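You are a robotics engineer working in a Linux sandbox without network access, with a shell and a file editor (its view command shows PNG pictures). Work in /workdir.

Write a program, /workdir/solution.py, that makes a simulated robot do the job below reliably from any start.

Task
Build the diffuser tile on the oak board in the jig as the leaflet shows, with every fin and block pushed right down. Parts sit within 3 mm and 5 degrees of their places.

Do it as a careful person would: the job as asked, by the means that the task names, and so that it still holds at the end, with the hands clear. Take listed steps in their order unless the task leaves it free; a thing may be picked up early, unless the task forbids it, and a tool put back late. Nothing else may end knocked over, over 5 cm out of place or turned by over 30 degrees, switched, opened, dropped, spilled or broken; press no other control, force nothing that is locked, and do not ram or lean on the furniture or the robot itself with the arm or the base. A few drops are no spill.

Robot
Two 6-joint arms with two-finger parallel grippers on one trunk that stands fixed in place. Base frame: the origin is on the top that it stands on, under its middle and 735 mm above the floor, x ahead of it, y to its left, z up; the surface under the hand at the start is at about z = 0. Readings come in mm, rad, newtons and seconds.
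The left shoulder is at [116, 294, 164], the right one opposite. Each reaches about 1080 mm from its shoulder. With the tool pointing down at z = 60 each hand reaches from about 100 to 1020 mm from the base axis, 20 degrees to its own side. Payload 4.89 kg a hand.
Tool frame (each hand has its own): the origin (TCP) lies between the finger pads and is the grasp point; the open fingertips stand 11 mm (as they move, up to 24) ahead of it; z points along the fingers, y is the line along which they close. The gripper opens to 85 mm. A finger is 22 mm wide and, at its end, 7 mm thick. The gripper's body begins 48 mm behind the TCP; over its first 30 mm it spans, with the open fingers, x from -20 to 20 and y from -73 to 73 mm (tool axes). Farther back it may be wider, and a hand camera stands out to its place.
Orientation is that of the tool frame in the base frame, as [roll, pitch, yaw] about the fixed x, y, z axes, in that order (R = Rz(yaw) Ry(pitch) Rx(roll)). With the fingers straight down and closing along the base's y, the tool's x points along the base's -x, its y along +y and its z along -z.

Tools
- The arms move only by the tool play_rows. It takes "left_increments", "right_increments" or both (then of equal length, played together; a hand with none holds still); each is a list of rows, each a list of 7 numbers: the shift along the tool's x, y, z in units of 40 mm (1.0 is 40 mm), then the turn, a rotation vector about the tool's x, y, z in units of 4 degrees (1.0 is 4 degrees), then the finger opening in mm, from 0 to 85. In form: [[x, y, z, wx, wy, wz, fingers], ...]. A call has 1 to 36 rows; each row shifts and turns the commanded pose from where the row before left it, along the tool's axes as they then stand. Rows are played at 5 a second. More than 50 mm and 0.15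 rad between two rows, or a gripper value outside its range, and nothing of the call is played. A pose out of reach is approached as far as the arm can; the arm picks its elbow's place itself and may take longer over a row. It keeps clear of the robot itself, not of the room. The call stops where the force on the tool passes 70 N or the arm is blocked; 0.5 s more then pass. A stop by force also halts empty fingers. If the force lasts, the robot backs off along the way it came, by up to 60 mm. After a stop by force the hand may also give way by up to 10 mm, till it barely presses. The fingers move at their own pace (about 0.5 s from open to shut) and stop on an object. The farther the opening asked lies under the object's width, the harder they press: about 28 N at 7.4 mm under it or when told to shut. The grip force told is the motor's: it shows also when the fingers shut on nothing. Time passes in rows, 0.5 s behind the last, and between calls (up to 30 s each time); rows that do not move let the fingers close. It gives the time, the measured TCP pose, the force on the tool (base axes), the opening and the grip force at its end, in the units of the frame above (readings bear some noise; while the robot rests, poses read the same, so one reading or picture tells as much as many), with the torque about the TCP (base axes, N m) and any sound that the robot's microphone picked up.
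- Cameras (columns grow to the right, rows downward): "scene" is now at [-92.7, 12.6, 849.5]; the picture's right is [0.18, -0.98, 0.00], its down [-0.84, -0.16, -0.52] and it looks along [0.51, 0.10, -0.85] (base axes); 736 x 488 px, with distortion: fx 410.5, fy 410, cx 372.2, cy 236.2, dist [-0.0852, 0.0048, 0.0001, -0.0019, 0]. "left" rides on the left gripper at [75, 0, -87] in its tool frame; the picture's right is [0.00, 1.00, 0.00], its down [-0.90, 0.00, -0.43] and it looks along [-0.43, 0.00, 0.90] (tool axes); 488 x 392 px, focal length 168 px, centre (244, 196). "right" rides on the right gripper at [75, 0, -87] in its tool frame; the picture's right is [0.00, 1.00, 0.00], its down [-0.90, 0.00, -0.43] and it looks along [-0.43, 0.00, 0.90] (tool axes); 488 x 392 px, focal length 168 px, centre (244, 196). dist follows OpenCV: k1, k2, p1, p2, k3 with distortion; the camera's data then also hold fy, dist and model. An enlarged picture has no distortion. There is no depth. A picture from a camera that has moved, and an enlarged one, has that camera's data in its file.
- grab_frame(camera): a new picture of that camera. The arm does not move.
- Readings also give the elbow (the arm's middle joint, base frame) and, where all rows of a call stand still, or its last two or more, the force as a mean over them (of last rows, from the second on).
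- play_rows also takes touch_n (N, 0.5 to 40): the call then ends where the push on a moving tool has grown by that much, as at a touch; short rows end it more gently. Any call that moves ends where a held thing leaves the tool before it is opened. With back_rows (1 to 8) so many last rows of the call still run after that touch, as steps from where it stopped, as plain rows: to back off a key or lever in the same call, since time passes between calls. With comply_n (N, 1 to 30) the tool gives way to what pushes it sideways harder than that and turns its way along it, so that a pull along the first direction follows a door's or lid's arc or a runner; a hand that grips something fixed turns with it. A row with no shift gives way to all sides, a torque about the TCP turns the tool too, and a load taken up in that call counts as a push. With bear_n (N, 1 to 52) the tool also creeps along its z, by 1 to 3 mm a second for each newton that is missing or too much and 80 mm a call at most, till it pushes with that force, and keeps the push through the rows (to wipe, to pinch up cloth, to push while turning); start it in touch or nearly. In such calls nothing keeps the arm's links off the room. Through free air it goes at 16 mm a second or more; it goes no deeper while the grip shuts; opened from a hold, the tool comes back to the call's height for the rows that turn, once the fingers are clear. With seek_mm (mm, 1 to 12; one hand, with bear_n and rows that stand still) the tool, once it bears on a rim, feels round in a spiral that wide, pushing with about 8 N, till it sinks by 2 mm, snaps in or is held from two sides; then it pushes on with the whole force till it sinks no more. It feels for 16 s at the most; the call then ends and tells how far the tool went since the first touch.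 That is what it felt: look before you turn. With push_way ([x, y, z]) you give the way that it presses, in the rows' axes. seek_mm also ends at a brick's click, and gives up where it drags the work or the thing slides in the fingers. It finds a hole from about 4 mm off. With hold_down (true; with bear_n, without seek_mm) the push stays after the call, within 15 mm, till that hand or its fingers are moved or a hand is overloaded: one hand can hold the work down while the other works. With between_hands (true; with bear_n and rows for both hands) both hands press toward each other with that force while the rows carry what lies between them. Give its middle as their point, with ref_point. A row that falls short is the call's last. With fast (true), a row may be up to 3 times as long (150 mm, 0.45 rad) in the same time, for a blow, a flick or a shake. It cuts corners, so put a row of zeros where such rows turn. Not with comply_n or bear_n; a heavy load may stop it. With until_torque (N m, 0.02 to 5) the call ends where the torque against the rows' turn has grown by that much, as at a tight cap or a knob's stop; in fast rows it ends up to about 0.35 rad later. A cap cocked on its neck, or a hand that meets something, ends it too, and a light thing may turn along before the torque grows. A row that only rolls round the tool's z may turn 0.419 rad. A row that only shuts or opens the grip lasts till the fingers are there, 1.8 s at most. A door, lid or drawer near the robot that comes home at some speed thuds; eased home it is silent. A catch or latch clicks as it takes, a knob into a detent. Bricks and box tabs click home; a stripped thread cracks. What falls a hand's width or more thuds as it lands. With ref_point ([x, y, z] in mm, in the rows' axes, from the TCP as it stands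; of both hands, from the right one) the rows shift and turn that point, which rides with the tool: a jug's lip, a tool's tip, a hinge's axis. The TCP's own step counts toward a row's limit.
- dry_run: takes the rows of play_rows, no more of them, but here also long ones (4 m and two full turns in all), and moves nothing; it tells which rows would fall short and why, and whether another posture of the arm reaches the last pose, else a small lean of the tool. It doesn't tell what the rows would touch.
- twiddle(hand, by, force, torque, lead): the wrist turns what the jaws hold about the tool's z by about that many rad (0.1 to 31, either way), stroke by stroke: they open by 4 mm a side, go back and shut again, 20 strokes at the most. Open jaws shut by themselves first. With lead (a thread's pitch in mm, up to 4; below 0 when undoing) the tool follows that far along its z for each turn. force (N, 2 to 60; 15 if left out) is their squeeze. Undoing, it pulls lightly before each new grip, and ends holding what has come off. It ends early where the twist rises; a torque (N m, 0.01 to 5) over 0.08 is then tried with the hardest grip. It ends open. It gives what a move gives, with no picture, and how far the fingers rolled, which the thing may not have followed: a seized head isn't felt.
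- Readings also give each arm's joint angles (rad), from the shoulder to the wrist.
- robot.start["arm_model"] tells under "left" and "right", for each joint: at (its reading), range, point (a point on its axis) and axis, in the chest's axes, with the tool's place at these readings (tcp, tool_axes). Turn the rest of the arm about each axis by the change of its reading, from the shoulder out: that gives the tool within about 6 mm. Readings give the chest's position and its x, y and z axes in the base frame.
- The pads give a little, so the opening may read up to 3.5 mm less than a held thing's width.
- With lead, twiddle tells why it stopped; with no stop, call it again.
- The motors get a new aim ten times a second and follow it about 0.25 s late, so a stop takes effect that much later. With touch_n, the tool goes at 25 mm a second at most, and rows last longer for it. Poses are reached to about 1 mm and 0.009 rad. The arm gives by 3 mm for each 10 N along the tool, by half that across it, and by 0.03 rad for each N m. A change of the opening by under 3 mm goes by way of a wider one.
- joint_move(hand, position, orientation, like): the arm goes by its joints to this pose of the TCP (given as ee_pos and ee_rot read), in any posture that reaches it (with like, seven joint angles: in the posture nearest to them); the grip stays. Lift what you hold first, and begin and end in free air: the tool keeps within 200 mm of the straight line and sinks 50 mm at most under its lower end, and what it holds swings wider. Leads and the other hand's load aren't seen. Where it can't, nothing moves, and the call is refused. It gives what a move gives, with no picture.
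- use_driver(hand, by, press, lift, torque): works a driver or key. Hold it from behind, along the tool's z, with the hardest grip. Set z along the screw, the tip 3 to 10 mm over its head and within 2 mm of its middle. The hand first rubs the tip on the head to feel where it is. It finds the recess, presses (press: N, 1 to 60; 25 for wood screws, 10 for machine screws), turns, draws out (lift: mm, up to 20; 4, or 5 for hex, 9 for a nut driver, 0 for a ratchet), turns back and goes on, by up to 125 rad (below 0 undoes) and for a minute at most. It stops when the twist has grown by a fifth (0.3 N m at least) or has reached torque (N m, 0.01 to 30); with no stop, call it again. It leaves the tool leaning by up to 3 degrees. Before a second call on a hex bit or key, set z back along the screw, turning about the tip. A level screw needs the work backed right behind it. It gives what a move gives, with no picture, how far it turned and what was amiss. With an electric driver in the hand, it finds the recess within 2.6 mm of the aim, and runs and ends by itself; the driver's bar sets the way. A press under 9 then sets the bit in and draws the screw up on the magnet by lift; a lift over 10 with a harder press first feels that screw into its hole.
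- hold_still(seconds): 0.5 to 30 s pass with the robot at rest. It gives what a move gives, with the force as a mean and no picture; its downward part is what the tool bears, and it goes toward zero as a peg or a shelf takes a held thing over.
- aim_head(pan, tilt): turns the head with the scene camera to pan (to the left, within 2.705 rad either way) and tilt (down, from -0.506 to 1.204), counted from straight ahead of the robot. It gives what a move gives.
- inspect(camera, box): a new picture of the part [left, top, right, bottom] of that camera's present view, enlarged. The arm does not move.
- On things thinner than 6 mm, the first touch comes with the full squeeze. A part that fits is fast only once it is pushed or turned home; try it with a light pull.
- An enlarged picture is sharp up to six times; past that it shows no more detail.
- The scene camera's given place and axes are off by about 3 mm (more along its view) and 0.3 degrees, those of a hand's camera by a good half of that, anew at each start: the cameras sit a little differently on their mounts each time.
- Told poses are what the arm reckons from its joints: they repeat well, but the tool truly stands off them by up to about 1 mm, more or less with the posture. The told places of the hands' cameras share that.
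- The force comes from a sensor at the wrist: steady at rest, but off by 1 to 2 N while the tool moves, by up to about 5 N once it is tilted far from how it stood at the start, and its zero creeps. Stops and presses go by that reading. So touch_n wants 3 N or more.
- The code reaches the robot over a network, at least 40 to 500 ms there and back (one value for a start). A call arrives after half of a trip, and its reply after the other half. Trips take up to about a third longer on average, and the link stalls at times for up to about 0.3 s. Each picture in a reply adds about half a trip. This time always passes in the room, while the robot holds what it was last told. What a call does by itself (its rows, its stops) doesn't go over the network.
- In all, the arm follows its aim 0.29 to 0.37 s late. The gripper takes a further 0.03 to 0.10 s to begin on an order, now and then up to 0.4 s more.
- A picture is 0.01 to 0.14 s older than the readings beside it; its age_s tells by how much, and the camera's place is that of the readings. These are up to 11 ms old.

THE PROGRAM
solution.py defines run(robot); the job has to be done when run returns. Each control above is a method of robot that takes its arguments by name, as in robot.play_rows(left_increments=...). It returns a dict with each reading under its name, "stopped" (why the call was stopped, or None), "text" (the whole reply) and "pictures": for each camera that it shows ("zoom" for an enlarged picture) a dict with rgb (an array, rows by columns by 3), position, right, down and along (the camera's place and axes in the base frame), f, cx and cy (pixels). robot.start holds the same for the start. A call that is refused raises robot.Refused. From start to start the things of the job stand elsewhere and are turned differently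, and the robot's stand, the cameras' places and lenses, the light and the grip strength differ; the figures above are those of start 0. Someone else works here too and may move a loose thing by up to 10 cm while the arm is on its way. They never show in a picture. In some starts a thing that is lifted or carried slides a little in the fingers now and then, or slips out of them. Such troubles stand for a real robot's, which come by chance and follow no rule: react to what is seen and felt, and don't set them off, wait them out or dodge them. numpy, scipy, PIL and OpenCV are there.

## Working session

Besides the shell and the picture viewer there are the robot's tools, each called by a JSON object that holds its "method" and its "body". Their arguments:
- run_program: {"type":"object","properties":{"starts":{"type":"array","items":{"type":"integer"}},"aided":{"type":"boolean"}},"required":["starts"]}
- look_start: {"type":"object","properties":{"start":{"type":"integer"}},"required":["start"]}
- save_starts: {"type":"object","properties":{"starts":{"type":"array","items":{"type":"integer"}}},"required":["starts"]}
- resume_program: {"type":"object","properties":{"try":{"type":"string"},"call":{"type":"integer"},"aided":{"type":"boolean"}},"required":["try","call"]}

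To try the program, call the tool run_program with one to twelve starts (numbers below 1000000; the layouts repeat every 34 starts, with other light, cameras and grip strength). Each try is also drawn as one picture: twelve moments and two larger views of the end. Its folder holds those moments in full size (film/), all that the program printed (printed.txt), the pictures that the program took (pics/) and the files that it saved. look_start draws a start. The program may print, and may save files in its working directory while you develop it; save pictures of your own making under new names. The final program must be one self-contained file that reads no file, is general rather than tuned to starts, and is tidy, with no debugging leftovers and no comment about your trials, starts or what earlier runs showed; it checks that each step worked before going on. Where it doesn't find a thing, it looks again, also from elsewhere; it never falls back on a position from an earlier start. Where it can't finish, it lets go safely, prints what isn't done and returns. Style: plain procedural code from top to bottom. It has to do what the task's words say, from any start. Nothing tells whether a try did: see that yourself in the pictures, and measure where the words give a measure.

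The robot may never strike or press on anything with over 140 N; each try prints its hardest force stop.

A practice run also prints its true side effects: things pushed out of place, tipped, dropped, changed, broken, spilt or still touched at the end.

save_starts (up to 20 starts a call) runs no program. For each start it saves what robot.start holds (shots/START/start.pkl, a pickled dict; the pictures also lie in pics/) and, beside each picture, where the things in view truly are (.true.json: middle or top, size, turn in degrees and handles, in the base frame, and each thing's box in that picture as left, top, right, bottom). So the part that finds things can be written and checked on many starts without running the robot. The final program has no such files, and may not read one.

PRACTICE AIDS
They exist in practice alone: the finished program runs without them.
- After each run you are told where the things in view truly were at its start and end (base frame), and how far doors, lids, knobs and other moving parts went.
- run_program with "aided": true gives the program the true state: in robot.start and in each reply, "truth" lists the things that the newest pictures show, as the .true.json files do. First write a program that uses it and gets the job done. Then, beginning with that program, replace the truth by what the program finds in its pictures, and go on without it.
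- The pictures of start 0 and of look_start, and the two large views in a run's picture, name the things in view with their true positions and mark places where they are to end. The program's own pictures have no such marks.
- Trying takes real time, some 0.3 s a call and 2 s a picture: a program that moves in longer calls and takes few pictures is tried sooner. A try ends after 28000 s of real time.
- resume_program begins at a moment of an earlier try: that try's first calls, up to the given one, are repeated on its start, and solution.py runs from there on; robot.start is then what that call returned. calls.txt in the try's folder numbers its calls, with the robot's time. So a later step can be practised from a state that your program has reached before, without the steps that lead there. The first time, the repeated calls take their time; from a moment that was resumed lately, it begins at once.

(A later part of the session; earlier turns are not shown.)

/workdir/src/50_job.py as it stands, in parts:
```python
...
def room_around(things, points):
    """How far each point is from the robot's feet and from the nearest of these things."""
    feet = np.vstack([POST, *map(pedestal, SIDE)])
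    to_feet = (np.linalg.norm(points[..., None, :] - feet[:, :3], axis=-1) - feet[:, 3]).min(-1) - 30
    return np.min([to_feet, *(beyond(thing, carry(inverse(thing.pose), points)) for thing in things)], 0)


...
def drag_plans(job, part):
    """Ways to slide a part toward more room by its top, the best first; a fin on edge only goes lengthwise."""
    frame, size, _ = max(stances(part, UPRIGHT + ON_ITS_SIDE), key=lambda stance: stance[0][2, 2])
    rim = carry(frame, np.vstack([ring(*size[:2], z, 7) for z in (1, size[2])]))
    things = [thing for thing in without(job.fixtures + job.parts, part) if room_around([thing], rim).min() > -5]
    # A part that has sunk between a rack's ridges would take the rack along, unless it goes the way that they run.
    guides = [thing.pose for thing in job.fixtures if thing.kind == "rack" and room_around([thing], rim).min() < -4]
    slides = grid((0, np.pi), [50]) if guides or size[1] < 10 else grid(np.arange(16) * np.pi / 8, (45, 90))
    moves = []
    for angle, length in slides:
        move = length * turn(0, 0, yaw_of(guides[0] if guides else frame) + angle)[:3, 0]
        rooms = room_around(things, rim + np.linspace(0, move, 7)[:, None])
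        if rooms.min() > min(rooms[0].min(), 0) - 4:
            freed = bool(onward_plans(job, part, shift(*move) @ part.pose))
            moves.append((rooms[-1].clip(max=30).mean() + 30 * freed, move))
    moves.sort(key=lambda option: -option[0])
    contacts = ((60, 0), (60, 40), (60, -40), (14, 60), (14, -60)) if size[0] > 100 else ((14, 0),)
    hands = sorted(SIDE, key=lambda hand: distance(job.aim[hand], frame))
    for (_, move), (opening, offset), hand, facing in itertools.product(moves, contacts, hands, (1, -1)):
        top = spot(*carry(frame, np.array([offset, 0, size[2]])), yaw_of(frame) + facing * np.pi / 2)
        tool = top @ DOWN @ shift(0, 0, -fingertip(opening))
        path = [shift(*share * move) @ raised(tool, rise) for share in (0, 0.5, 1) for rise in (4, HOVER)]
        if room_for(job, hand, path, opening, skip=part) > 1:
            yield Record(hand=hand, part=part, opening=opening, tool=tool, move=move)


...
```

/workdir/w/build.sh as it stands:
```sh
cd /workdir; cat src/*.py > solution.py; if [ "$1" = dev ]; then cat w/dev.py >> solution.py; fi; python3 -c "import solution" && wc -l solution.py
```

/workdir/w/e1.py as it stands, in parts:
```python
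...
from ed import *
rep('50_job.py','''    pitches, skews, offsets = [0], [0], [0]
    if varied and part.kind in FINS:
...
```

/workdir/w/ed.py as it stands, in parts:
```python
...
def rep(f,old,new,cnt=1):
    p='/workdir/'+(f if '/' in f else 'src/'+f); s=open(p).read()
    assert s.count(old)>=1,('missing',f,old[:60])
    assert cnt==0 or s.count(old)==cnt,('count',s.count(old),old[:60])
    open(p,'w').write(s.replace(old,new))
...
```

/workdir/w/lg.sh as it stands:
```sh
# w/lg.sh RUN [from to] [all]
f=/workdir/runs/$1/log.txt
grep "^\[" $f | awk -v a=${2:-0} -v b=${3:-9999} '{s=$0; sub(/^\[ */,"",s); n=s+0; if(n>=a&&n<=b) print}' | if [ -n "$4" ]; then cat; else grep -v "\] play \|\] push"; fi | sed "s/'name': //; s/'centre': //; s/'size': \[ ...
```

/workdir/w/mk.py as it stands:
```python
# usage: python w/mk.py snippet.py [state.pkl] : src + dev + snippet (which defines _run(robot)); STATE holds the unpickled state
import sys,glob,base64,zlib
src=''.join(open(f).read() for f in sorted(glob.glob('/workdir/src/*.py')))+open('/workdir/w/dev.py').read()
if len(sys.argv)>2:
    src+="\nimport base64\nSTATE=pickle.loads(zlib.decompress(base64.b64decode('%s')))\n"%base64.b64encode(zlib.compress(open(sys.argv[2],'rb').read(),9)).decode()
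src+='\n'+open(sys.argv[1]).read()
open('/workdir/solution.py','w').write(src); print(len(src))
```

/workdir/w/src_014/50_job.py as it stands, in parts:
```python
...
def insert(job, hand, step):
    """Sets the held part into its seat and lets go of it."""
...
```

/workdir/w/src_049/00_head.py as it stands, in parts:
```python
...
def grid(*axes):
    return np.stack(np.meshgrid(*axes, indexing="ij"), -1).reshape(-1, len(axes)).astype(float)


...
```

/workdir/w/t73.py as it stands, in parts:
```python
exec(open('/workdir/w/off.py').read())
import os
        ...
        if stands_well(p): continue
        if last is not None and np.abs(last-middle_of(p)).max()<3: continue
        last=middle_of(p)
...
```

```bash
cd /workdir && python3 - <<'EOF'
import sys; sys.path.insert(0,'/workdir/w')
from ed import rep
rep('50_job.py','''    # A part that has sunk between a rack's ridges''','''    # A part may ride up onto a rack that it leans against, but only a short way, since the rack may give instead.
    walls = [thing for thing in things
             if not (thing.kind == "rack" and 0.7 < frame[2, 2] < 0.98 and room_around([thing], rim).min() < 4)]
    # A part that has sunk between a rack's ridges''')
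rep('50_job.py','''grid(np.arange(16) * np.pi / 8, (45, 90))''','''grid(np.arange(16) * np.pi / 8, (30, 50, 90))''')
rep('50_job.py','''        rooms = room_around(things, rim + np.linspace(0, move, 7)[:, None])''','''        rooms = room_around(things if length > 30 else walls, rim + np.linspace(0, move, 7)[:, None])''')
rep('50_job.py','''moves.append((rooms[-1].clip(max=30).mean() + 30 * freed, move))''','''moves.append((room_around(things, rim + move).clip(max=30).mean() + 30 * freed, move))''')
EOF
sed -n '/^def drag_plans/,/^def make_room/p' src/50_job.py | awk '{print length": "$0}' | head -30
sed -i "s/        if last is not None and np.abs(last-middle_of(p)).max()<3: continue/        if last is not None and np.abs(last-middle_of(p)).max()<3 and not ('7019' in d and k==7): continue\n        if '6019' in d and k>10: continue\n        if '6036' in d: continue/" w/t73.py; time python3 w/t73.py
```

```text
26: def drag_plans(job, part):
111:     """Ways to slide a part toward more room by its top, the best first; a fin on edge only goes lengthwise."""
98:     frame, size, _ = max(stances(part, UPRIGHT + ON_ITS_SIDE), key=lambda stance: stance[0][2, 2])
80:     rim = carry(frame, np.vstack([ring(*size[:2], z, 7) for z in (1, size[2])]))
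113:     things = [thing for thing in without(job.fixtures + job.parts, part) if room_around([thing], rim).min() > -5]
114:     # A part may ride up onto a rack that it leans against, but only a short way, since the rack may give instead.
38:     walls = [thing for thing in things
112:              if not (thing.kind == "rack" and 0.7 < frame[2, 2] < 0.98 and room_around([thing], rim).min() < 4)]
115:     # A part that has sunk between a rack's ridges would take the rack along, unless it goes the way that they run.
116:     guides = [thing.pose for thing in job.fixtures if thing.kind == "rack" and room_around([thing], rim).min() < -4]
112:     slides = grid((0, np.pi), [50]) if guides or size[1] < 10 else grid(np.arange(16) * np.pi / 8, (30, 50, 90))
14:     moves = []
32:     for angle, length in slides:
89:         move = length * turn(0, 0, yaw_of(guides[0] if guides else frame) + angle)[:3, 0]
101:         rooms = room_around(things if length > 30 else walls, rim + np.linspace(0, move, 7)[:, None])
52:         if rooms.min() > min(rooms[0].min(), 0) - 4:
75:             freed = bool(onward_plans(job, part, shift(*move) @ part.pose))
98:             moves.append((room_around(things, rim + move).clip(max=30).mean() + 30 * freed, move))
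45:     moves.sort(key=lambda option: -option[0])
99:     contacts = ((60, 0), (60, 40), (60, -40), (14, 60), (14, -60)) if size[0] > 100 else ((14, 0),)
73:     hands = sorted(SIDE, key=lambda hand: distance(job.aim[hand], frame))
105:     for (_, move), (opening, offset), hand, facing in itertools.product(moves, contacts, hands, (1, -1)):
101:         top = spot(*carry(frame, np.array([offset, 0, size[2]])), yaw_of(frame) + facing * np.pi / 2)
60:         tool = top @ DOWN @ shift(0, 0, -fingertip(opening))
106:         path = [shift(*share * move) @ raised(tool, rise) for share in (0, 0.5, 1) for rise in (4, HOVER)]
61:         if room_for(job, hand, path, opening, skip=part) > 1:
85:             yield Record(hand=hand, part=part, opening=opening, tool=tool, move=move)
0: 
0: 
25: def make_room(job, part):
037_start6046 0 birch in rack frame [-3.3  5.3 25.4] tilt 32 plan None 0.1s
037_start6046 2 birch in rack frame [-6.5  6.4 25. ] tilt 31 plan ('left', 14, array([50., -0.,  0.]), 0) 0.1s
037_start6046 3 birch in rack frame [-6.5  5.9 22. ] tilt 33 plan ('left', 14, array([50., -0.,  0.]), 0) 0.1s
037_start6046 4 birch in rack frame [29.6  7.2 26.5] tilt 30 plan ('left', 14, array([50., -0.,  0.]), 0) 0.1s
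038_start6019 0 birch in rack frame [34.1 72.4 14.8] tilt 118 plan ('left', 60, array([-30. ,  -1.5,   0. ]), 0) 3.5s
038_start6019 3 birch in rack frame [34.4 73.1 15.3] tilt 117 plan ('left', 60, array([-30. ,  -1.2,   0. ]), 0) 4.0s
038_start6019 6 birch in rack frame [-2.  71.9 13.2] tilt 112 plan ('left', 60, array([ 12.9, -27.1,   0. ]), 7) 9.3s
038_start6019 7 birch in rack frame [37.6 73.5 12.6] tilt 114 plan ('left', 60, array([-10. , -28.3,   0. ]), 14) 8.2s
038_start6019 8 birch in rack frame [ 3.5 69.7 12. ] tilt 113 plan ('left', 60, array([-11. , -27.9,   0. ]), 2) 9.0s
038_start6019 10 birch in rack frame [27.1 71.3  6.6] tilt 97 plan None 0.3s
038_start6022 4 walnut in rack frame [ -3.5 -94.2  12.1] tilt 60 plan ('right', 60, array([89.3, 11.3,  0. ]), 0) 1.5s
038_start6022 6 walnut in rack frame [ 72.6 -85.   12.2] tilt 58 plan ('right', 60, array([49.5,  6.9,  0. ]), 0) 0.9s
038_start6022 7 walnut in rack frame [115.4 -77.5  11.5] tilt 58 plan ('right', 60, array([43.2, 25.2,  0. ]), 0) 1.0s
038_start6026 0 birch in rack frame [193.2 156.6   9.1] tilt 106 plan ('left', 60, array([-89.6,  -8.9,   0. ]), 0) 7.9s
038_start6026 2 birch in rack frame [115.9 148.7   8.5] tilt 107 plan ('left', 60, array([-89.5,  -9.6,   0. ]), 0) 9.2s
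038_start6026 3 birch in rack frame [ 39.4 139.9   3. ] tilt 90 plan ('left', 14, array([-30.3, -39.8,   0. ]), 8) 3.3s
040_start5008 0 birch in rack frame [ -3.4 -38.3  27.1] tilt 61 plan ('left', 60, array([ 63.8, -63.5,   0. ]), 16) 4.4s
040_start5008 6 birch in rack frame [ -1.5 -43.5  27.6] tilt 64 plan ('left', 60, array([ 19.1, -46.2,   0. ]), 32) 4.6s
040_start5008 9 birch in rack frame [ -1.3 -14.6  33.7] tilt 3 plan ('left', 60, array([-50.,  -0.,   0.]), 0) 0.1s
040_start6032 7 walnut in rack frame [ -42.1 -107.3    7.3] tilt 105 plan ('left', 60, array([90. ,  1.9,  0. ]), 72) 5.7s
/047_start220 0 birch in rack frame [ 0.5 38.3 26.5] tilt 61 plan ('left', 60, array([33.8, 83.4,  0. ]), 24) 4.2s
049_start7012 0 birch in rack frame [ 4.7 71.1 15.2] tilt 56 plan ('left', 60, array([11.6, 27.7,  0. ]), 0) 2.0s
049_start7012 4 birch in rack frame [-24.4  91.2   3. ] tilt 90 plan ('left', 60, array([-90. ,   0.3,   0. ]), 4) 0.8s
049_start7012 7 walnut in rack frame [ -0.5 -77.1  10.9] tilt 61 plan ('left', 60, array([ 46.2, -19.2,   0. ]), 0) 2.4s
049_start7015 0 birch in rack frame [ -5.5 -91.5   3. ] tilt 90 plan ('left', 60, array([-35.7, -35. ,   0. ]), 40) 2.5s
049_start7015 6 walnut in rack frame [-9.   9.5 19. ] tilt 90 plan ('left', 60, array([90. , -0.3,  0. ]), 10) 4.1s
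049_start7017 0 birch in rack frame [-1.  46.7 23.1] tilt 51 plan ('left', 60, array([50., -0.,  0.]), 3) 0.3s
049_start7017 8 walnut in rack frame [-9.4 -6.  16.3] tilt 107 plan ('left', 60, array([50.,  0.,  0.]), 16) 0.5s
049_start7019 0 birch in rack frame [ 3.5 12.8 22.7] tilt 61 plan ('left', 60, array([50., -0.,  0.]), 3) 0.3s
049_start7019 3 walnut in rack frame [ 10.2 -78.5  10.8] tilt 118 plan ('left', 60, array([90. , -0.6,  0. ]), 0) 1.5s
049_start7019 7 walnut in rack frame [  9.8 -78.6  11.2] tilt 118 plan ('left', 60, array([90. , -0.6,  0. ]), 0) 1.4s
049_start7019 8 walnut in rack frame [-9.9 -9.8 12.1] tilt 116 plan ('left', 60, array([-50.,  -0.,   0.]), 8) 0.2s
real	1m45.347s
user	2m24.087s
sys	0m4.600s
```

```bash
cd /workdir && sh w/build.sh && cp solution.py w/final_b.py && awk 'length>120' solution.py | wc -l && python3 w/mk.py w/s4.py && python3 -c "import ast;ast.parse(open('/workdir/solution.py').read())"
```

```text
1638 solution.py
0
94628
```

{"method": "run_program", "body": {"starts": [7019,7012,7021,7022,7023,7024,7025,7026], "aided": true}}

```text
start 7019: the program ran to its end; ended at 1499 s after 622 calls; force stops 0; side effects: none; picture: runs/050_start7019/film.png
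truly, at the start (base frame, mm): birch fin middle [801.0, 254.0, 29.0], turned 178.0 degrees; walnut fin middle [415.0, 154.0, 26.0], turned -75.0 degrees; birch fin middle [800.0, 218.0, 29.0], turned 178.0 degrees; walnut fin middle [381.0, 145.0, 26.0], turned -75.0 degrees; birch fin middle [799.0, 182.0, 29.0], turned 178.0 degrees; walnut fin middle [346.0, 135.0, 26.0], turned -75.0 degrees; birch fin middle [798.0, 146.0, 29.0], turned 178.0 degrees; walnut fin middle [311.0, 126.0, 26.0], turned -75.0 degrees; medium teal block middle [243.0, 82.0, 23.0], turned -175.0 degrees; short yellow block middle [874.0, 62.0, 13.0], turned -152.0 degrees; tall red block middle [153.0, 145.0, 32.0], turned 175.0 degrees; short yellow block middle [948.0, 40.0, 13.0], turned -168.0 degrees; tall red block middle [240.0, -4.0, 32.0], turned -75.0 degrees; medium teal block middle [139.0, 21.0, 23.0], turned -173.0 degrees; tall red block middle [1026.0, 26.0, 32.0], turned 136.0 degrees; medium teal block middle [350.0, 270.0, 23.0], turned 177.0 degrees
truly, at the end (base frame, mm): birch fin middle [581.0, 98.0, 35.0], turned 180.0 degrees; walnut fin middle [449.0, 256.0, 3.0], turned -89.0 degrees; birch fin middle [581.0, 145.0, 35.0], turned 0.0 degrees; walnut fin middle [557.0, 74.0, 38.0], turned 90.0 degrees; birch fin middle [581.0, 51.0, 35.0], turned 180.0 degrees; walnut fin middle [604.0, 75.0, 38.0], turned -90.0 degrees; birch fin middle [581.0, 4.0, 35.0], turned 180.0 degrees; walnut fin middle [651.0, 75.0, 38.0], turned -90.0 degrees; medium teal block middle [243.0, 82.0, 23.0], turned -175.0 degrees; short yellow block middle [874.0, 62.0, 13.0], turned -152.0 degrees; tall red block middle [153.0, 145.0, 32.0], turned 175.0 degrees; short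 yellow block middle [948.0, 40.0, 13.0], turned -168.0 degrees; tall red block middle [240.0, -4.0, 32.0], turned -75.0 degrees; medium teal block middle [139.0, 21.0, 23.0], turned -173.0 degrees; tall red block middle [1026.0, 26.0, 32.0], turned 136.0 degrees; medium teal block middle [344.0, 309.0, 23.0], turned -177.0 degrees
birch fin 3: the birch part slipped out of the fingers
birch fin 4: the birch part slipped out of the fingers
walnut fin 1: the walnut part slipped out of the fingers
walnut fin 3: the walnut part slipped out of the fingers
walnut fin 3: stopped in row 1 (left hand): the held thing left the tool; the commanded pose is now the measured one
walnut fin 3: the walnut part slipped out of the fingers
walnut fin 4: the fingers did not close on the walnut part
walnut fin 4: stopped in row 3 (left hand): the held thing left the tool; the commanded pose is now the measured one
walnut fin 4: the fingers did not close on the walnut part
walnut fin 4: the fingers did not close on the walnut part
walnut fin 4: the fingers did not close on the walnut part
walnut fin 4: the fingers did not close on the walnut part
walnut fin 4: the fingers did not close on the walnut part
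walnut fin 4: the fingers did not close on the walnut part
walnut fin 4: the fingers did not close on the walnut part
walnut fin 4: the fingers did not close on the walnut part
walnut fin 4: the fingers did not close on the walnut part
walnut fin 4: the fingers did not close on the walnut part
walnut fin 4: the fingers did not close on the walnut part
walnut fin 4: the fingers did not close on the walnut part
walnut fin 4: the fingers did not close on the walnut part
    ~^^^^^^^^^^^^^^^
  File "solution.py", line 1013, in locate
    views = [look_at(job, point, job.builders[0], 170 + 50 * attempt, aside, WIDE_WINDOW)
             ~~~~~~~^^^^^^^^^^^^^^^^^^^^^^^^^^^^^^^^^^^^^^^^^^^^^^^^^^^^^^^^^^^^^^^^^^^^^
  File "solution.py", line 662, in look_at
    view = look_from(job, hand, camera @ inverse(MOUNT), window)
  File "solution.py", line 642, in look_from
    return look(job, hand, window)
  File "solution.py", line 1679, in g
    try: r = f(job, *a, **kw)
             ~^^^^^^^^^^^^^^^
  File "solution.py", line 407, in look
    picture = job.robot.inspect(camera=hand, box=list(window))["pictures"]["zoom"]
              ~~~~~~~~~~~~~~~~~^^^^^^^^^^^^^^^^^^^^^^^^^^^^^^^
  File "solution.py", line 1652, in call
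    if s.n > LIMIT: raise RuntimeError('dev call limit')
                    ^^^^^^^^^^^^^^^^^^^^^^^^^^^^^^^^^^^^
RuntimeError: dev call limit

calls 621 pics 112 [616 1486.6]

start 7012: the program ran to its end; ended at 784 s after 339 calls; force stops 0; side effects: none; picture: runs/050_start7012/film.png
truly, at the start (base frame, mm): birch fin middle [783.0, 149.0, 29.0], turned 175.0 degrees; walnut fin middle [360.0, 156.0, 26.0], turned -93.0 degrees; birch fin middle [780.0, 114.0, 29.0], turned 175.0 degrees; walnut fin middle [324.0, 157.0, 26.0], turned -93.0 degrees; birch fin middle [777.0, 78.0, 29.0], turned 175.0 degrees; walnut fin middle [288.0, 159.0, 26.0], turned -93.0 degrees; birch fin middle [774.0, 42.0, 29.0], turned 175.0 degrees; walnut fin middle [253.0, 161.0, 26.0], turned -93.0 degrees; medium teal block middle [185.0, 55.0, 23.0], turned -174.0 degrees; short yellow block middle [814.0, 295.0, 13.0], turned -144.0 degrees; tall red block middle [90.0, 97.0, 32.0], turned -66.0 degrees; short yellow block middle [921.0, 141.0, 13.0], turned 164.0 degrees; tall red block middle [255.0, -2.0, 32.0], turned -158.0 degrees; medium teal block middle [98.0, 11.0, 23.0], turned 173.0 degrees; tall red block middle [1006.0, 160.0, 32.0], turned 116.0 degrees; medium teal block middle [172.0, 127.0, 23.0], turned 158.0 degrees
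truly, at the end (base frame, mm): birch fin middle [531.0, 145.0, 35.0], turned -180.0 degrees; walnut fin middle [460.0, 75.0, 38.0], turned 90.0 degrees; birch fin middle [531.0, 51.0, 35.0], turned -180.0 degrees; walnut fin middle [601.0, 75.0, 38.0], turned -90.0 degrees; birch fin middle [531.0, 4.0, 35.0], turned 180.0 degrees; walnut fin middle [554.0, 75.0, 38.0], turned -90.0 degrees; birch fin middle [531.0, 98.0, 35.0], turned 0.0 degrees; walnut fin middle [507.0, 75.0, 38.0], turned -90.0 degrees; medium teal block middle [185.0, 55.0, 23.0], turned -174.0 degrees; short yellow block middle [814.0, 295.0, 13.0], turned -144.0 degrees; tall red block middle [90.0, 97.0, 32.0], turned -66.0 degrees; short yellow block middle [921.0, 141.0, 13.0], turned 164.0 degrees; tall red block middle [255.0, -2.0, 32.0], turned -158.0 degrees; medium teal block middle [98.0, 11.0, 23.0], turned 173.0 degrees; tall red block middle [1006.0, 160.0, 32.0], turned 116.0 degrees; medium teal block middle [172.0, 127.0, 23.0], turned 158.0 degrees
birch fin 1: the birch part slipped out of the fingers
walnut fin 1: the walnut part slipped out of the fingers
Stopped: dev stop. Not done: yellow block of the back row, teal block of the back row, red block of the back row, yellow block of the middle row, teal block of the middle row, red block of the middle row, yellow block of the front row, teal block of the front row, red block of the front row.
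calls 5 pics 57 [329  773.6]

start 7021: the program ran to its end; ended at 552 s after 275 calls; force stops 0; side effects: none; picture: runs/050_start7021/film.png
truly, at the start (base frame, mm): birch fin middle [778.0, 78.0, 29.0], turned 160.0 degrees; walnut fin middle [387.0, 166.0, 26.0], turned -107.0 degrees; birch fin middle [766.0, 44.0, 29.0], turned 160.0 degrees; walnut fin middle [352.0, 177.0, 26.0], turned -107.0 degrees; birch fin middle [753.0, 11.0, 29.0], turned 160.0 degrees; walnut fin middle [318.0, 188.0, 26.0], turned -107.0 degrees; birch fin middle [741.0, -23.0, 29.0], turned 160.0 degrees; walnut fin middle [284.0, 199.0, 26.0], turned -107.0 degrees; medium teal block middle [164.0, 123.0, 23.0], turned -161.0 degrees; short yellow block middle [912.0, 233.0, 13.0], turned 158.0 degrees; tall red block middle [75.0, 99.0, 32.0], turned 107.0 degrees; short yellow block middle [948.0, -17.0, 13.0], turned 168.0 degrees; tall red block middle [292.0, 48.0, 32.0], turned -166.0 degrees; medium teal block middle [108.0, 10.0, 23.0], turned -174.0 degrees; tall red block middle [985.0, 82.0, 32.0], turned -125.0 degrees; medium teal block middle [208.0, 222.0, 23.0], turned 118.0 degrees
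truly, at the end (base frame, mm): birch fin middle [531.0, 145.0, 35.0], turned 180.0 degrees; walnut fin middle [460.0, 75.0, 38.0], turned -90.0 degrees; birch fin middle [531.0, 98.0, 35.0], turned 180.0 degrees; walnut fin middle [507.0, 75.0, 38.0], turned -90.0 degrees; birch fin middle [531.0, 51.0, 35.0], turned 180.0 degrees; walnut fin middle [601.0, 75.0, 38.0], turned -90.0 degrees; birch fin middle [531.0, 4.0, 35.0], turned -180.0 degrees; walnut fin middle [554.0, 75.0, 38.0], turned -90.0 degrees; medium teal block middle [164.0, 123.0, 23.0], turned -161.0 degrees; short yellow block middle [912.0, 233.0, 13.0], turned 158.0 degrees; tall red block middle [75.0, 99.0, 32.0], turned 107.0 degrees; short yellow block middle [948.0, -17.0, 13.0], turned 168.0 degrees; tall red block middle [292.0, 48.0, 32.0], turned -166.0 degrees; medium teal block middle [108.0, 10.0, 23.0], turned -174.0 degrees; tall red block middle [985.0, 82.0, 32.0], turned -125.0 degrees; medium teal block middle [208.0, 222.0, 23.0], turned 118.0 degrees
birch fin 3: the birch part slipped out of the fingers
walnut fin 3: the walnut part slipped out of the fingers
walnut fin 3: stopped in row 2 (left hand): the held thing left the tool; the commanded pose is now the measured one
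Stopped: dev stop. Not done: yellow block of the back row, teal block of the back row, red block of the back row, yellow block of the middle row, teal block of the middle row, red block of the middle row, yellow block of the front row, teal block of the front row, red block of the front row.
calls 6 pics 40 [264  540.4]

start 7022: the program ran to its end; ended at 1353 s after 498 calls; force stops 1, the hardest at 70 N; side effects: none; picture: runs/050_start7022/film.png
truly, at the start (base frame, mm): birch fin middle [748.0, 176.0, 29.0], turned 171.0 degrees; walnut fin middle [384.0, 101.0, 26.0], turned -77.0 degrees; birch fin middle [742.0, 140.0, 29.0], turned 171.0 degrees; walnut fin middle [349.0, 93.0, 26.0], turned -77.0 degrees; birch fin middle [736.0, 105.0, 29.0], turned 171.0 degrees; walnut fin middle [314.0, 85.0, 26.0], turned -77.0 degrees; birch fin middle [731.0, 69.0, 29.0], turned 171.0 degrees; walnut fin middle [279.0, 77.0, 26.0], turned -77.0 degrees; medium teal block middle [205.0, 101.0, 23.0], turned 172.0 degrees; short yellow block middle [851.0, 242.0, 13.0], turned -176.0 degrees; tall red block middle [120.0, 111.0, 32.0], turned 148.0 degrees; short yellow block middle [905.0, 14.0, 13.0], turned 158.0 degrees; tall red block middle [208.0, 18.0, 32.0], turned -175.0 degrees; medium teal block middle [115.0, -10.0, 23.0], turned -109.0 degrees; tall red block middle [919.0, 89.0, 32.0], turned 164.0 degrees; medium teal block middle [238.0, 281.0, 23.0], turned 141.0 degrees
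truly, at the end (base frame, mm): birch fin middle [531.0, 146.0, 35.0], turned 180.0 degrees; walnut fin middle [554.0, 75.0, 38.0], turned -90.0 degrees; birch fin middle [531.0, 99.0, 35.0], turned 180.0 degrees; walnut fin middle [601.0, 75.0, 38.0], turned -90.0 degrees; birch fin middle [531.0, 52.0, 35.0], turned 180.0 degrees; walnut fin middle [460.0, 75.0, 38.0], turned -90.0 degrees; birch fin middle [531.0, 5.0, 35.0], turned 180.0 degrees; walnut fin middle [507.0, 75.0, 38.0], turned 90.0 degrees; medium teal block middle [202.0, 101.0, 23.0], turned 178.0 degrees; tall red block middle [120.0, 111.0, 32.0], turned 148.0 degrees; short yellow block middle [905.0, 14.0, 13.0], turned 158.0 degrees; tall red block middle [208.0, 18.0, 32.0], turned -175.0 degrees; medium teal block middle [115.0, -10.0, 23.0], turned -109.0 degrees; tall red block middle [919.0, 89.0, 32.0], turned 164.0 degrees; medium teal block middle [238.0, 281.0, 23.0], turned 141.0 degrees; short yellow block middle [160.0, 252.0, 13.0], turned 20.0 degrees
birch fin 3: the birch part slipped out of the fingers
birch fin 3: the fingers did not close on the birch part
walnut fin 1: the walnut part slipped out of the fingers
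walnut fin 3: the fingers did not close on the walnut part
walnut fin 3: stopped in row 3 (left hand): the held thing left the tool; the commanded pose is now the measured one
walnut fin 3: stopped in row 9 (left hand): the force on the tool passed its limit at 70 N (the readings are from after the stop); the commanded pose is now the measured one
walnut fin 3: stopped in row 3 (left hand): the held thing left the tool; the commanded pose is now the measured one
Stopped: dev stop. Not done: yellow block of the back row, teal block of the back row, red block of the back row, yellow block of the middle row, teal block of the middle row, red block of the middle row, yellow block of the front row, teal block of the front row, red block of the front row.
calls 5 pics 92 [488 1339.1]

start 7023: the program ran to its end; ended at 537 s after 251 calls; force stops 0; side effects: none; picture: runs/050_start7023/film.png
truly, at the start (base frame, mm): birch fin middle [795.0, 75.0, 29.0], turned 168.0 degrees; walnut fin middle [384.0, 149.0, 26.0], turned -73.0 degrees; birch fin middle [788.0, 39.0, 29.0], turned 168.0 degrees; walnut fin middle [349.0, 139.0, 26.0], turned -73.0 degrees; birch fin middle [781.0, 4.0, 29.0], turned 168.0 degrees; walnut fin middle [315.0, 128.0, 26.0], turned -73.0 degrees; birch fin middle [774.0, -31.0, 29.0], turned 168.0 degrees; walnut fin middle [280.0, 118.0, 26.0], turned -73.0 degrees; medium teal block middle [197.0, 80.0, 23.0], turned -173.0 degrees; short yellow block middle [895.0, 190.0, 13.0], turned -147.0 degrees; tall red block middle [134.0, 112.0, 32.0], turned -8.0 degrees; short yellow block middle [906.0, -23.0, 13.0], turned 163.0 degrees; tall red block middle [204.0, 18.0, 32.0], turned -89.0 degrees; medium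 teal block middle [121.0, 8.0, 23.0], turned 162.0 degrees; tall red block middle [999.0, -52.0, 32.0], turned -37.0 degrees; medium teal block middle [272.0, 274.0, 23.0], turned -173.0 degrees
truly, at the end (base frame, mm): birch fin middle [531.0, 145.0, 35.0], turned 180.0 degrees; walnut fin middle [507.0, 75.0, 38.0], turned -90.0 degrees; birch fin middle [531.0, 51.0, 35.0], turned 180.0 degrees; walnut fin middle [460.0, 75.0, 38.0], turned -90.0 degrees; birch fin middle [531.0, 98.0, 35.0], turned 0.0 degrees; walnut fin middle [601.0, 75.0, 38.0], turned -90.0 degrees; birch fin middle [530.0, 4.0, 35.0], turned 180.0 degrees; walnut fin middle [554.0, 75.0, 38.0], turned -90.0 degrees; medium teal block middle [197.0, 80.0, 23.0], turned -173.0 degrees; short yellow block middle [895.0, 190.0, 13.0], turned -147.0 degrees; tall red block middle [134.0, 112.0, 32.0], turned -8.0 degrees; short yellow block middle [906.0, -23.0, 13.0], turned 163.0 degrees; tall red block middle [204.0, 18.0, 32.0], turned -89.0 degrees; medium teal block middle [121.0, 8.0, 23.0], turned 162.0 degrees; tall red block middle [999.0, -52.0, 32.0], turned -37.0 degrees; medium teal block middle [272.0, 274.0, 23.0], turned -173.0 degrees
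birch fin 2: the birch part slipped out of the fingers
Stopped: dev stop. Not done: yellow block of the back row, teal block of the back row, red block of the back row, yellow block of the middle row, teal block of the middle row, red block of the middle row, yellow block of the front row, teal block of the front row, red block of the front row.
calls 4 pics 36 [243  526.0]

start 7024: the program ran to its end; ended at 675 s after 328 calls; force stops 0; side effects: none; picture: runs/050_start7024/film.png
truly, at the start (base frame, mm): birch fin middle [820.0, 139.0, 29.0], turned 165.0 degrees; walnut fin middle [446.0, 160.0, 26.0], turned -97.0 degrees; birch fin middle [810.0, 104.0, 29.0], turned 165.0 degrees; walnut fin middle [410.0, 164.0, 26.0], turned -97.0 degrees; birch fin middle [801.0, 70.0, 29.0], turned 165.0 degrees; walnut fin middle [375.0, 168.0, 26.0], turned -97.0 degrees; birch fin middle [792.0, 35.0, 29.0], turned 165.0 degrees; walnut fin middle [339.0, 173.0, 26.0], turned -97.0 degrees; medium teal block middle [233.0, 98.0, 23.0], turned -171.0 degrees; short yellow block middle [837.0, 299.0, 13.0], turned 152.0 degrees; tall red block middle [128.0, 89.0, 32.0], turned 165.0 degrees; short yellow block middle [928.0, 35.0, 13.0], turned 153.0 degrees; tall red block middle [235.0, 0.0, 32.0], turned -156.0 degrees; medium teal block middle [135.0, -2.0, 23.0], turned -155.0 degrees; tall red block middle [882.0, -38.0, 32.0], turned -81.0 degrees; medium teal block middle [257.0, 235.0, 23.0], turned 43.0 degrees
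truly, at the end (base frame, mm): birch fin middle [580.0, 145.0, 35.0], turned -180.0 degrees; walnut fin middle [651.0, 75.0, 38.0], turned -90.0 degrees; birch fin middle [581.0, 98.0, 35.0], turned -180.0 degrees; walnut fin middle [510.0, 74.0, 38.0], turned 90.0 degrees; birch fin middle [581.0, 4.0, 35.0], turned -180.0 degrees; walnut fin middle [557.0, 75.0, 38.0], turned -90.0 degrees; birch fin middle [581.0, 51.0, 35.0], turned 0.0 degrees; walnut fin middle [604.0, 75.0, 38.0], turned -90.0 degrees; medium teal block middle [233.0, 98.0, 23.0], turned -171.0 degrees; short yellow block middle [837.0, 299.0, 13.0], turned 152.0 degrees; tall red block middle [128.0, 89.0, 32.0], turned 165.0 degrees; short yellow block middle [928.0, 35.0, 13.0], turned 153.0 degrees; tall red block middle [235.0, 0.0, 32.0], turned -156.0 degrees; medium teal block middle [135.0, -2.0, 23.0], turned -155.0 degrees; tall red block middle [882.0, -38.0, 32.0], turned -81.0 degrees; medium teal block middle [257.0, 235.0, 23.0], turned 43.0 degrees
birch fin 1: the birch part slipped out of the fingers
walnut fin 2: the walnut part slipped out of the fingers
Stopped: dev stop. Not done: yellow block of the back row, teal block of the back row, red block of the back row, yellow block of the middle row, teal block of the middle row, red block of the middle row, yellow block of the front row, teal block of the front row, red block of the front row.
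calls 7 pics 48 [316  663.9]

start 7025: the program ran to its end; ended at 708 s after 346 calls; force stops 0; side effects: none; picture: runs/050_start7025/film.png
truly, at the start (base frame, mm): birch fin middle [185.0, 351.0, 29.0], turned -95.0 degrees; walnut fin middle [233.0, -29.0, 26.0], turned -8.0 degrees; birch fin middle [220.0, 347.0, 29.0], turned -95.0 degrees; walnut fin middle [228.0, -64.0, 26.0], turned -8.0 degrees; birch fin middle [256.0, 344.0, 29.0], turned -95.0 degrees; walnut fin middle [223.0, -100.0, 26.0], turned -8.0 degrees; birch fin middle [292.0, 341.0, 29.0], turned -95.0 degrees; walnut fin middle [218.0, -136.0, 26.0], turned -8.0 degrees; medium teal block middle [297.0, -228.0, 23.0], turned -71.0 degrees; short yellow block middle [322.0, 469.0, 13.0], turned -60.0 degrees; tall red block middle [308.0, -322.0, 32.0], turned -101.0 degrees; short yellow block middle [413.0, 508.0, 13.0], turned -90.0 degrees; tall red block middle [373.0, -157.0, 32.0], turned -92.0 degrees; medium teal block middle [397.0, -286.0, 23.0], turned -59.0 degrees; tall red block middle [376.0, 397.0, 32.0], turned -86.0 degrees; medium teal block middle [184.0, -209.0, 23.0], turned -91.0 degrees
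truly, at the end (base frame, mm): birch fin middle [254.0, 131.0, 35.0], turned -90.0 degrees; walnut fin middle [324.0, 201.0, 38.0], turned 0.0 degrees; birch fin middle [348.0, 130.0, 35.0], turned -90.0 degrees; walnut fin middle [324.0, 154.0, 38.0], turned 0.0 degrees; birch fin middle [301.0, 130.0, 35.0], turned 90.0 degrees; walnut fin middle [324.0, 107.0, 38.0], turned 180.0 degrees; birch fin middle [395.0, 130.0, 35.0], turned -90.0 degrees; walnut fin middle [325.0, 60.0, 38.0], turned 0.0 degrees; medium teal block middle [297.0, -228.0, 23.0], turned -71.0 degrees; short yellow block middle [322.0, 469.0, 13.0], turned -60.0 degrees; tall red block middle [308.0, -322.0, 32.0], turned -101.0 degrees; short yellow block middle [413.0, 508.0, 13.0], turned -90.0 degrees; tall red block middle [373.0, -157.0, 32.0], turned -92.0 degrees; medium teal block middle [397.0, -286.0, 23.0], turned -59.0 degrees; tall red block middle [376.0, 397.0, 32.0], turned -86.0 degrees; medium teal block middle [184.0, -209.0, 23.0], turned -91.0 degrees
birch fin 2: the birch part slipped out of the fingers
birch fin 3: the birch part slipped out of the fingers
birch fin 3: stopped in row 1 (right hand): the held thing left the tool; the commanded pose is now the measured one
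walnut fin 3: the walnut part slipped out of the fingers
walnut fin 3: stopped in row 2 (right hand): the held thing left the tool; the commanded pose is now the measured one
Stopped: dev stop. Not done: yellow block of the back row, teal block of the back row, red block of the back row, yellow block of the middle row, teal block of the middle row, red block of the middle row, yellow block of the front row, teal block of the front row, red block of the front row.
calls 6 pics 46 [336  691.8]

start 7026: the program ran to its end; ended at 749 s after 347 calls; force stops 0; side effects: none; picture: runs/050_start7026/film.png
truly, at the start (base frame, mm): birch fin middle [746.0, 162.0, 29.0], turned -178.0 degrees; walnut fin middle [387.0, 83.0, 26.0], turned -96.0 degrees; birch fin middle [747.0, 126.0, 29.0], turned -178.0 degrees; walnut fin middle [351.0, 87.0, 26.0], turned -96.0 degrees; birch fin middle [748.0, 90.0, 29.0], turned -178.0 degrees; walnut fin middle [315.0, 91.0, 26.0], turned -96.0 degrees; birch fin middle [749.0, 55.0, 29.0], turned -178.0 degrees; walnut fin middle [279.0, 95.0, 26.0], turned -96.0 degrees; medium teal block middle [179.0, 100.0, 23.0], turned 168.0 degrees; short yellow block middle [956.0, 176.0, 13.0], turned -142.0 degrees; tall red block middle [117.0, 93.0, 32.0], turned -175.0 degrees; short yellow block middle [892.0, -67.0, 13.0], turned 146.0 degrees; tall red block middle [208.0, 17.0, 32.0], turned -80.0 degrees; medium teal block middle [140.0, 13.0, 23.0], turned -161.0 degrees; tall red block middle [907.0, 108.0, 32.0], turned -173.0 degrees; medium teal block middle [333.0, 302.0, 23.0], turned -152.0 degrees
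truly, at the end (base frame, mm): birch fin middle [531.0, 98.0, 35.0], turned -180.0 degrees; walnut fin middle [460.0, 74.0, 38.0], turned 90.0 degrees; birch fin middle [531.0, 51.0, 35.0], turned -180.0 degrees; walnut fin middle [507.0, 75.0, 38.0], turned -90.0 degrees; birch fin middle [531.0, 4.0, 35.0], turned -180.0 degrees; walnut fin middle [554.0, 75.0, 38.0], turned -90.0 degrees; birch fin middle [530.0, 145.0, 35.0], turned -180.0 degrees; walnut fin middle [601.0, 75.0, 38.0], turned -90.0 degrees; medium teal block middle [179.0, 100.0, 23.0], turned 168.0 degrees; short yellow block middle [956.0, 176.0, 13.0], turned -142.0 degrees; tall red block middle [117.0, 93.0, 32.0], turned -175.0 degrees; short yellow block middle [892.0, -67.0, 13.0], turned 146.0 degrees; tall red block middle [208.0, 17.0, 32.0], turned -80.0 degrees; medium teal block middle [140.0, 13.0, 23.0], turned -161.0 degrees; tall red block middle [907.0, 108.0, 32.0], turned -173.0 degrees; medium teal block middle [333.0, 302.0, 23.0], turned -152.0 degrees
birch fin 1: the birch part slipped out of the fingers
walnut fin 1: the walnut part slipped out of the fingers
Stopped: dev stop. Not done: yellow block of the back row, teal block of the back row, red block of the back row, yellow block of the middle row, teal block of the middle row, red block of the middle row, yellow block of the front row, teal block of the front row, red block of the front row.
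calls 5 pics 60 [337  740.1]
```

```bash
cd /workdir && cp w/final_a.py solution.py && W=230 sh w/lg.sh 050_start7019 150 480 | head -120
```

```text
[157  367.7] fit_part #30 birch score 0.91 mid [580.5 283.2   3.4] yaw 77 tilt 93 TRUE ([581.0, 283.0, 3.0], 77.0, 90)
[163  389.3] SHUT left 68.0 -> 34.0 w 46.0 (570.8,237.7,22.5,77.0) z [-0.0, 0.0, -1.0] y [0.97, -0.22, -0.0] [-0.4, -0.2, 0.1]
[164  391.3] grasp l birch [167.  46.   6.] (570.8,237.7,22.5,77.0) tilt 0 open 68.0 gap 8 w 46.0 RELAY
[172  415.7] SHUT right 28 -> 0 w 6.0 (423.1,-31.0,375.3,151.4) z [0.34, 0.62, -0.71] y [0.34, 0.62, 0.71] [-1.9, 0.0, 0.2]
[182  442.6] set_down r (490.7,284.5,49.9,-158.5)
[182  442.6] hand_over from left 
[187  453.6] look_closely #31 l b(490.9,284.4,0.0,21.3) err[-0.1  0.4 -0. ] 0
[190  460.3] SHUT left 28.0 -> 0 w 6.0 (490.9,284.4,49.9,-158.7) z [0.0, -0.0, -1.0] y [-0.36, 0.93, -0.0] [0.1, -0.9, 0.3]
[191  462.3] grasp l birch [167.   6.  46.] (490.9,284.4,49.9,-158.7) tilt 0 open 28.0 gap 25 w 6.0 
[200  478.7] press_home birch fin 4 done
[202  481.8] look_closely #32 l w(415.2,154.4,6.0,-74.8) err[0.2 0.4 0. ] 0
[205  488.8] SHUT left 28.0 -> 0 w 6.0 (415.2,154.4,49.9,105.2) z [0.0, 0.0, -1.0] y [0.96, 0.26, 0.0] [-0.2, -0.8, 0.4]
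[206  490.8] grasp l walnut [167.   6.  40.] (415.2,154.4,49.9,105.2) tilt 0 open 28.0 gap 6 w 6.0 
[207  492.2] INJECT (420.0,161.2,119.5,109.4)
[208  495.7] SETBACK in play the walnut part slipped out of the fingers [('left', '(420.0,161.2,119.5,109.4)', 0.0)]
[216  506.0] fit_part #35 walnut score 0.73 mid [438.4 173.6  10.5] yaw -76 tilt 117 TRUE ([438.0, 174.0, 11.0], -76.0, 117)
[218  519.1] look_closely #36 l w(310.9,126.3,6.0,-74.7) err[-0.1  0.3  0. ] 0
[221  526.8] SHUT left 28.0 -> 0 w 6.0 (310.9,126.3,49.9,105.3) z [-0.0, 0.0, -1.0] y [0.96, 0.26, 0.0] [0.4, -0.6, 0.9]
[222  528.8] grasp l walnut [167.   6.  40.] (310.9,126.3,49.9,105.3) tilt 0 open 28.0 gap 8 w 6.0 
[233  549.4] press_home walnut fin 1 done
[239  557.8] fit_part #39 walnut score 0.73 mid [438.4 174.   10.8] yaw -76 tilt 118 TRUE ([438.0, 174.0, 11.0], -76.0, 116)
[241  570.2] look_closely #40 l w(345.9,135.5,6.0,-74.7) err[-0.1  0.5  0. ] 0
[244  577.1] SHUT left 28.0 -> 0 w 6.0 (345.9,135.5,49.9,105.3) z [-0.0, -0.0, -1.0] y [0.96, 0.26, -0.0] [-0.5, -0.6, 0.3]
[245  579.1] grasp l walnut [167.   6.  40.] (345.9,135.5,49.9,105.3) tilt 0 open 28.0 gap 8 w 6.0 
[255  598.5] press_home walnut fin 2 done
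[261  606.7] fit_part #43 walnut score 0.74 mid [438.7 173.5  10.5] yaw 104 tilt 118 TRUE ([438.0, 174.0, 11.0], -76.0, 116)
[263  618.6] look_closely #44 l w(380.7,145.1,6.0,-74.6) err[-0.3  0.1 -0. ] 0
[266  626.2] SHUT left 28.0 -> 0 w 6.0 (380.7,145.1,49.9,105.4) z [0.0, -0.0, -1.0] y [0.96, 0.26, 0.0] [-0.1, -0.4, 0.5]
[267  628.2] SETBACK in play the walnut part slipped out of the fingers [('left', '(380.7,145.1,129.9,105.4)', 0.0)]
[268  629.1] SETBACK in play stopped in row 1 (left hand): the held thing left the tool; the commanded pose is now the measured one [('left', '(380.2,144.6,128.8,105.2)', 0.0)]
[275  639.6] fit_part #47 walnut score 0.68 mid [438.2 173.9  11.2] yaw 104 tilt 116 TRUE ([439.0, 174.0, 11.0], -76.0, 116)
[281  658.7] fit_part #50 walnut score 0.62 mid [340.3 133.9  18.5] yaw -75 tilt 91 TRUE ([341.0, 134.0, 19.0], -75.0, 90)
[287  680.8] SHUT left 62.0 -> 28.0 w 40.0 (352.2,88.5,39.0,105.1) z [0.01, 0.0, -1.0] y [0.97, 0.26, 0.01] [0.0, -0.7, 1.0]
[288  682.8] grasp l walnut [167.  40.   6.] (352.2,88.5,39.0,105.1) tilt 1 open 62.0 gap 6 w 40.0 RELAY
[293  695.5] set_down l (619.4,257.8,26.5,145.6)
[299  706.0] fit_part #53 walnut score 0.69 mid [438.7 173.8  10.6] yaw -76 tilt 117 TRUE ([439.0, 174.0, 11.0], -76.0, 116)
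[305  725.2] fit_part #56 walnut score 0.90 mid [581.3 283.9   3. ] yaw 146 tilt 87 TRUE ([581.0, 284.0, 3.0], -34.0, 90)
[311  748.0] SHUT left 62.0 -> 28.0 w 40.0 (620.5,257.7,23.3,145.9) z [0.0, -0.0, -1.0] y [0.56, 0.83, -0.0] [0.6, -0.5, 0.4]
[312  750.0] grasp l walnut [167.  40.   6.] (620.5,257.7,23.3,145.9) tilt 0 open 62.0 gap 7 w 40.0 RELAY
[313  754.0] SETBACK in play the walnut part slipped out of the fingers [('left', '(549.2,91.4,233.1,148.5)', 27.9)]
[319  763.9] fit_part #59 walnut score 0.72 mid [593.7 229.6   6.1] yaw -23 tilt 94 TRUE ([594.0, 229.0, 7.0], -23.0, 94)
[326  782.1] fit_part #62 walnut score 0.87 mid [592.9 229.1   7. ] yaw -23 tilt 89 TRUE ([594.0, 229.0, 7.0], -23.0, 94)
[332  804.2] SHUT left 62.0 -> 28.0 w 40.4 (548.3,247.3,25.0,157.5) z [0.06, -0.01, -1.0] y [0.38, 0.92, 0.02] [0.2, -0.5, -0.3]
[333  806.2] grasp l walnut [167.  40.   6.] (548.3,247.3,25.0,157.5) tilt 3 open 62.0 gap 8 w 40.4 RELAY
[338  819.0] set_down l (591.5,330.1,26.5,76.6)
[345  830.0] fit_part #65 walnut score 0.90 mid [580.7 283.2   2.9] yaw -104 tilt 92 TRUE ([581.0, 283.0, 3.0], -104.0, 90)
[351  852.0] SHUT left 62.0 -> 28.0 w 40.0 (569.7,237.3,23.3,76.5) z [-0.01, -0.0, -1.0] y [0.97, -0.23, -0.01] [0.2, -0.6, 0.2]
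[352  854.0] grasp l walnut [167.  40.   6.] (569.7,237.3,23.3,76.5) tilt 0 open 62.0 gap 7 w 40.0 RELAY
[360  879.8] SHUT right 28 -> 0 w 6.0 (425.1,-27.3,371.1,151.4) z [0.34, 0.62, -0.71] y [0.34, 0.62, 0.71] [-1.6, 1.0, 0.8]
[369  905.1] set_down r (520.6,254.4,43.9,169.2)
[369  905.1] hand_over from left 
[373  915.4] look_closely #66 l w(521.6,254.6,0.0,-10.6) err[-0.4  0.6  0. ] 0
[376  922.7] SHUT left 28.0 -> 0 w 6.0 (521.6,254.6,43.9,169.4) z [-0.0, -0.0, -1.0] y [0.18, 0.98, -0.0] [0.4, -0.5, 0.7]
[377  924.7] grasp l walnut [167.   6.  40.] (521.6,254.6,43.9,169.4) tilt 0 open 28.0 gap 19 w 6.0 
[386  944.0] press_home walnut fin 3 done
[394  954.5] fit_part #69 walnut score 0.72 mid [438.7 173.7  10.8] yaw -76 tilt 117 TRUE ([439.0, 174.0, 11.0], -76.0, 116)
[398  978.0] make_room w(399.2,256.5,19.8,-75.7) err[-5.5 13.9  4.8] -2 | t(349.3,269.4,0.0,-5.1) err[ 10.3 -22.6   0. ] -21
[407  989.0] fit_part #72 walnut score 0.79 mid [422.  246.7   5.4] yaw 106 tilt 102 TRUE ([422.0, 247.0, 6.0], -74.0, 100)
[414 1011.1] SHUT left 50.0 -> 28.0 w 29.2 (401.9,316.0,26.8,106.1) z [0.0, 0.0, -1.0] y [0.96, 0.28, 0.0] [-1.6, -0.7, 7.1]
[414 1011.1] SETBACK in grasp the fingers did not close on the walnut part [('left', '(401.9,316.0,26.8,106.1)', 29.2)]
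[415 1012.3] SETBACK in play stopped in row 3 (left hand): the held thing left the tool; the commanded pose is now the measured one [('left', '(401.4,316.0,41.0,106.1)', 27.2)]
[422 1024.3] fit_part #75 walnut score 0.78 mid [426.4 247.8   2.4] yaw 105 tilt 91 TRUE ([426.0, 248.0, 3.0], -75.0, 90)
[428 1043.6] SHUT left 62.0 -> 28.0 w 28.9 (426.5,247.8,37.8,105.6) z [-0.0, -0.0, -1.0] y [0.96, 0.27, -0.0] [-0.2, -0.6, 5.7]
[428 1043.6] SETBACK in grasp the fingers did not close on the walnut part [('left', '(426.5,247.8,37.8,105.6)', 28.9)]
[437 1056.9] fit_part #78 walnut score 0.77 mid [430.7 250.6   2.7] yaw 104 tilt 90 TRUE ([431.0, 251.0, 3.0], -76.0, 90)
[446 1085.5] SHUT right 62.0 -> 28.0 w 29.6 (430.9,250.8,33.4,-76.3) z [0.0, -0.0, -1.0] y [-0.97, -0.24, -0.0] [-4.5, -3.0, 12.0]
[446 1085.5] SETBACK in grasp the fingers did not close on the walnut part [('right', '(430.9,250.8,33.4,-76.3)', 29.6)]
[455 1103.0] fit_part #81 walnut score 0.74 mid [440.7 254.9   3.1] yaw 97 tilt 89 TRUE ([441.0, 255.0, 3.0], -83.0, 90)
[462 1123.4] SHUT left 62.0 -> 28.0 w 28.3 (435.4,302.0,38.8,97.1) z [-0.0, -0.0, -1.0] y [0.99, 0.12, -0.0] [0.4, -0.7, -0.6]
[462 1123.4] SETBACK in grasp the fingers did not close on the walnut part [('left', '(435.4,302.0,38.8,97.1)', 28.3)]
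[471 1136.7] fit_part #84 walnut score 0.75 mid [440.1 255.2   2.5] yaw 97 tilt 88 TRUE ([441.0, 255.0, 3.0], -83.0, 90)
[480 1165.1] SHUT right 62.0 -> 28.0 w 27.9 (435.5,301.3,38.7,-83.5) z [0.0, -0.01, -1.0] y [-0.99, -0.11, -0.0] [0.1, -0.6, -0.3]
[480 1165.1] SETBACK in grasp the fingers did not close on the walnut part [('right', '(435.5,301.3,38.7,-83.5)', 27.9)]
```

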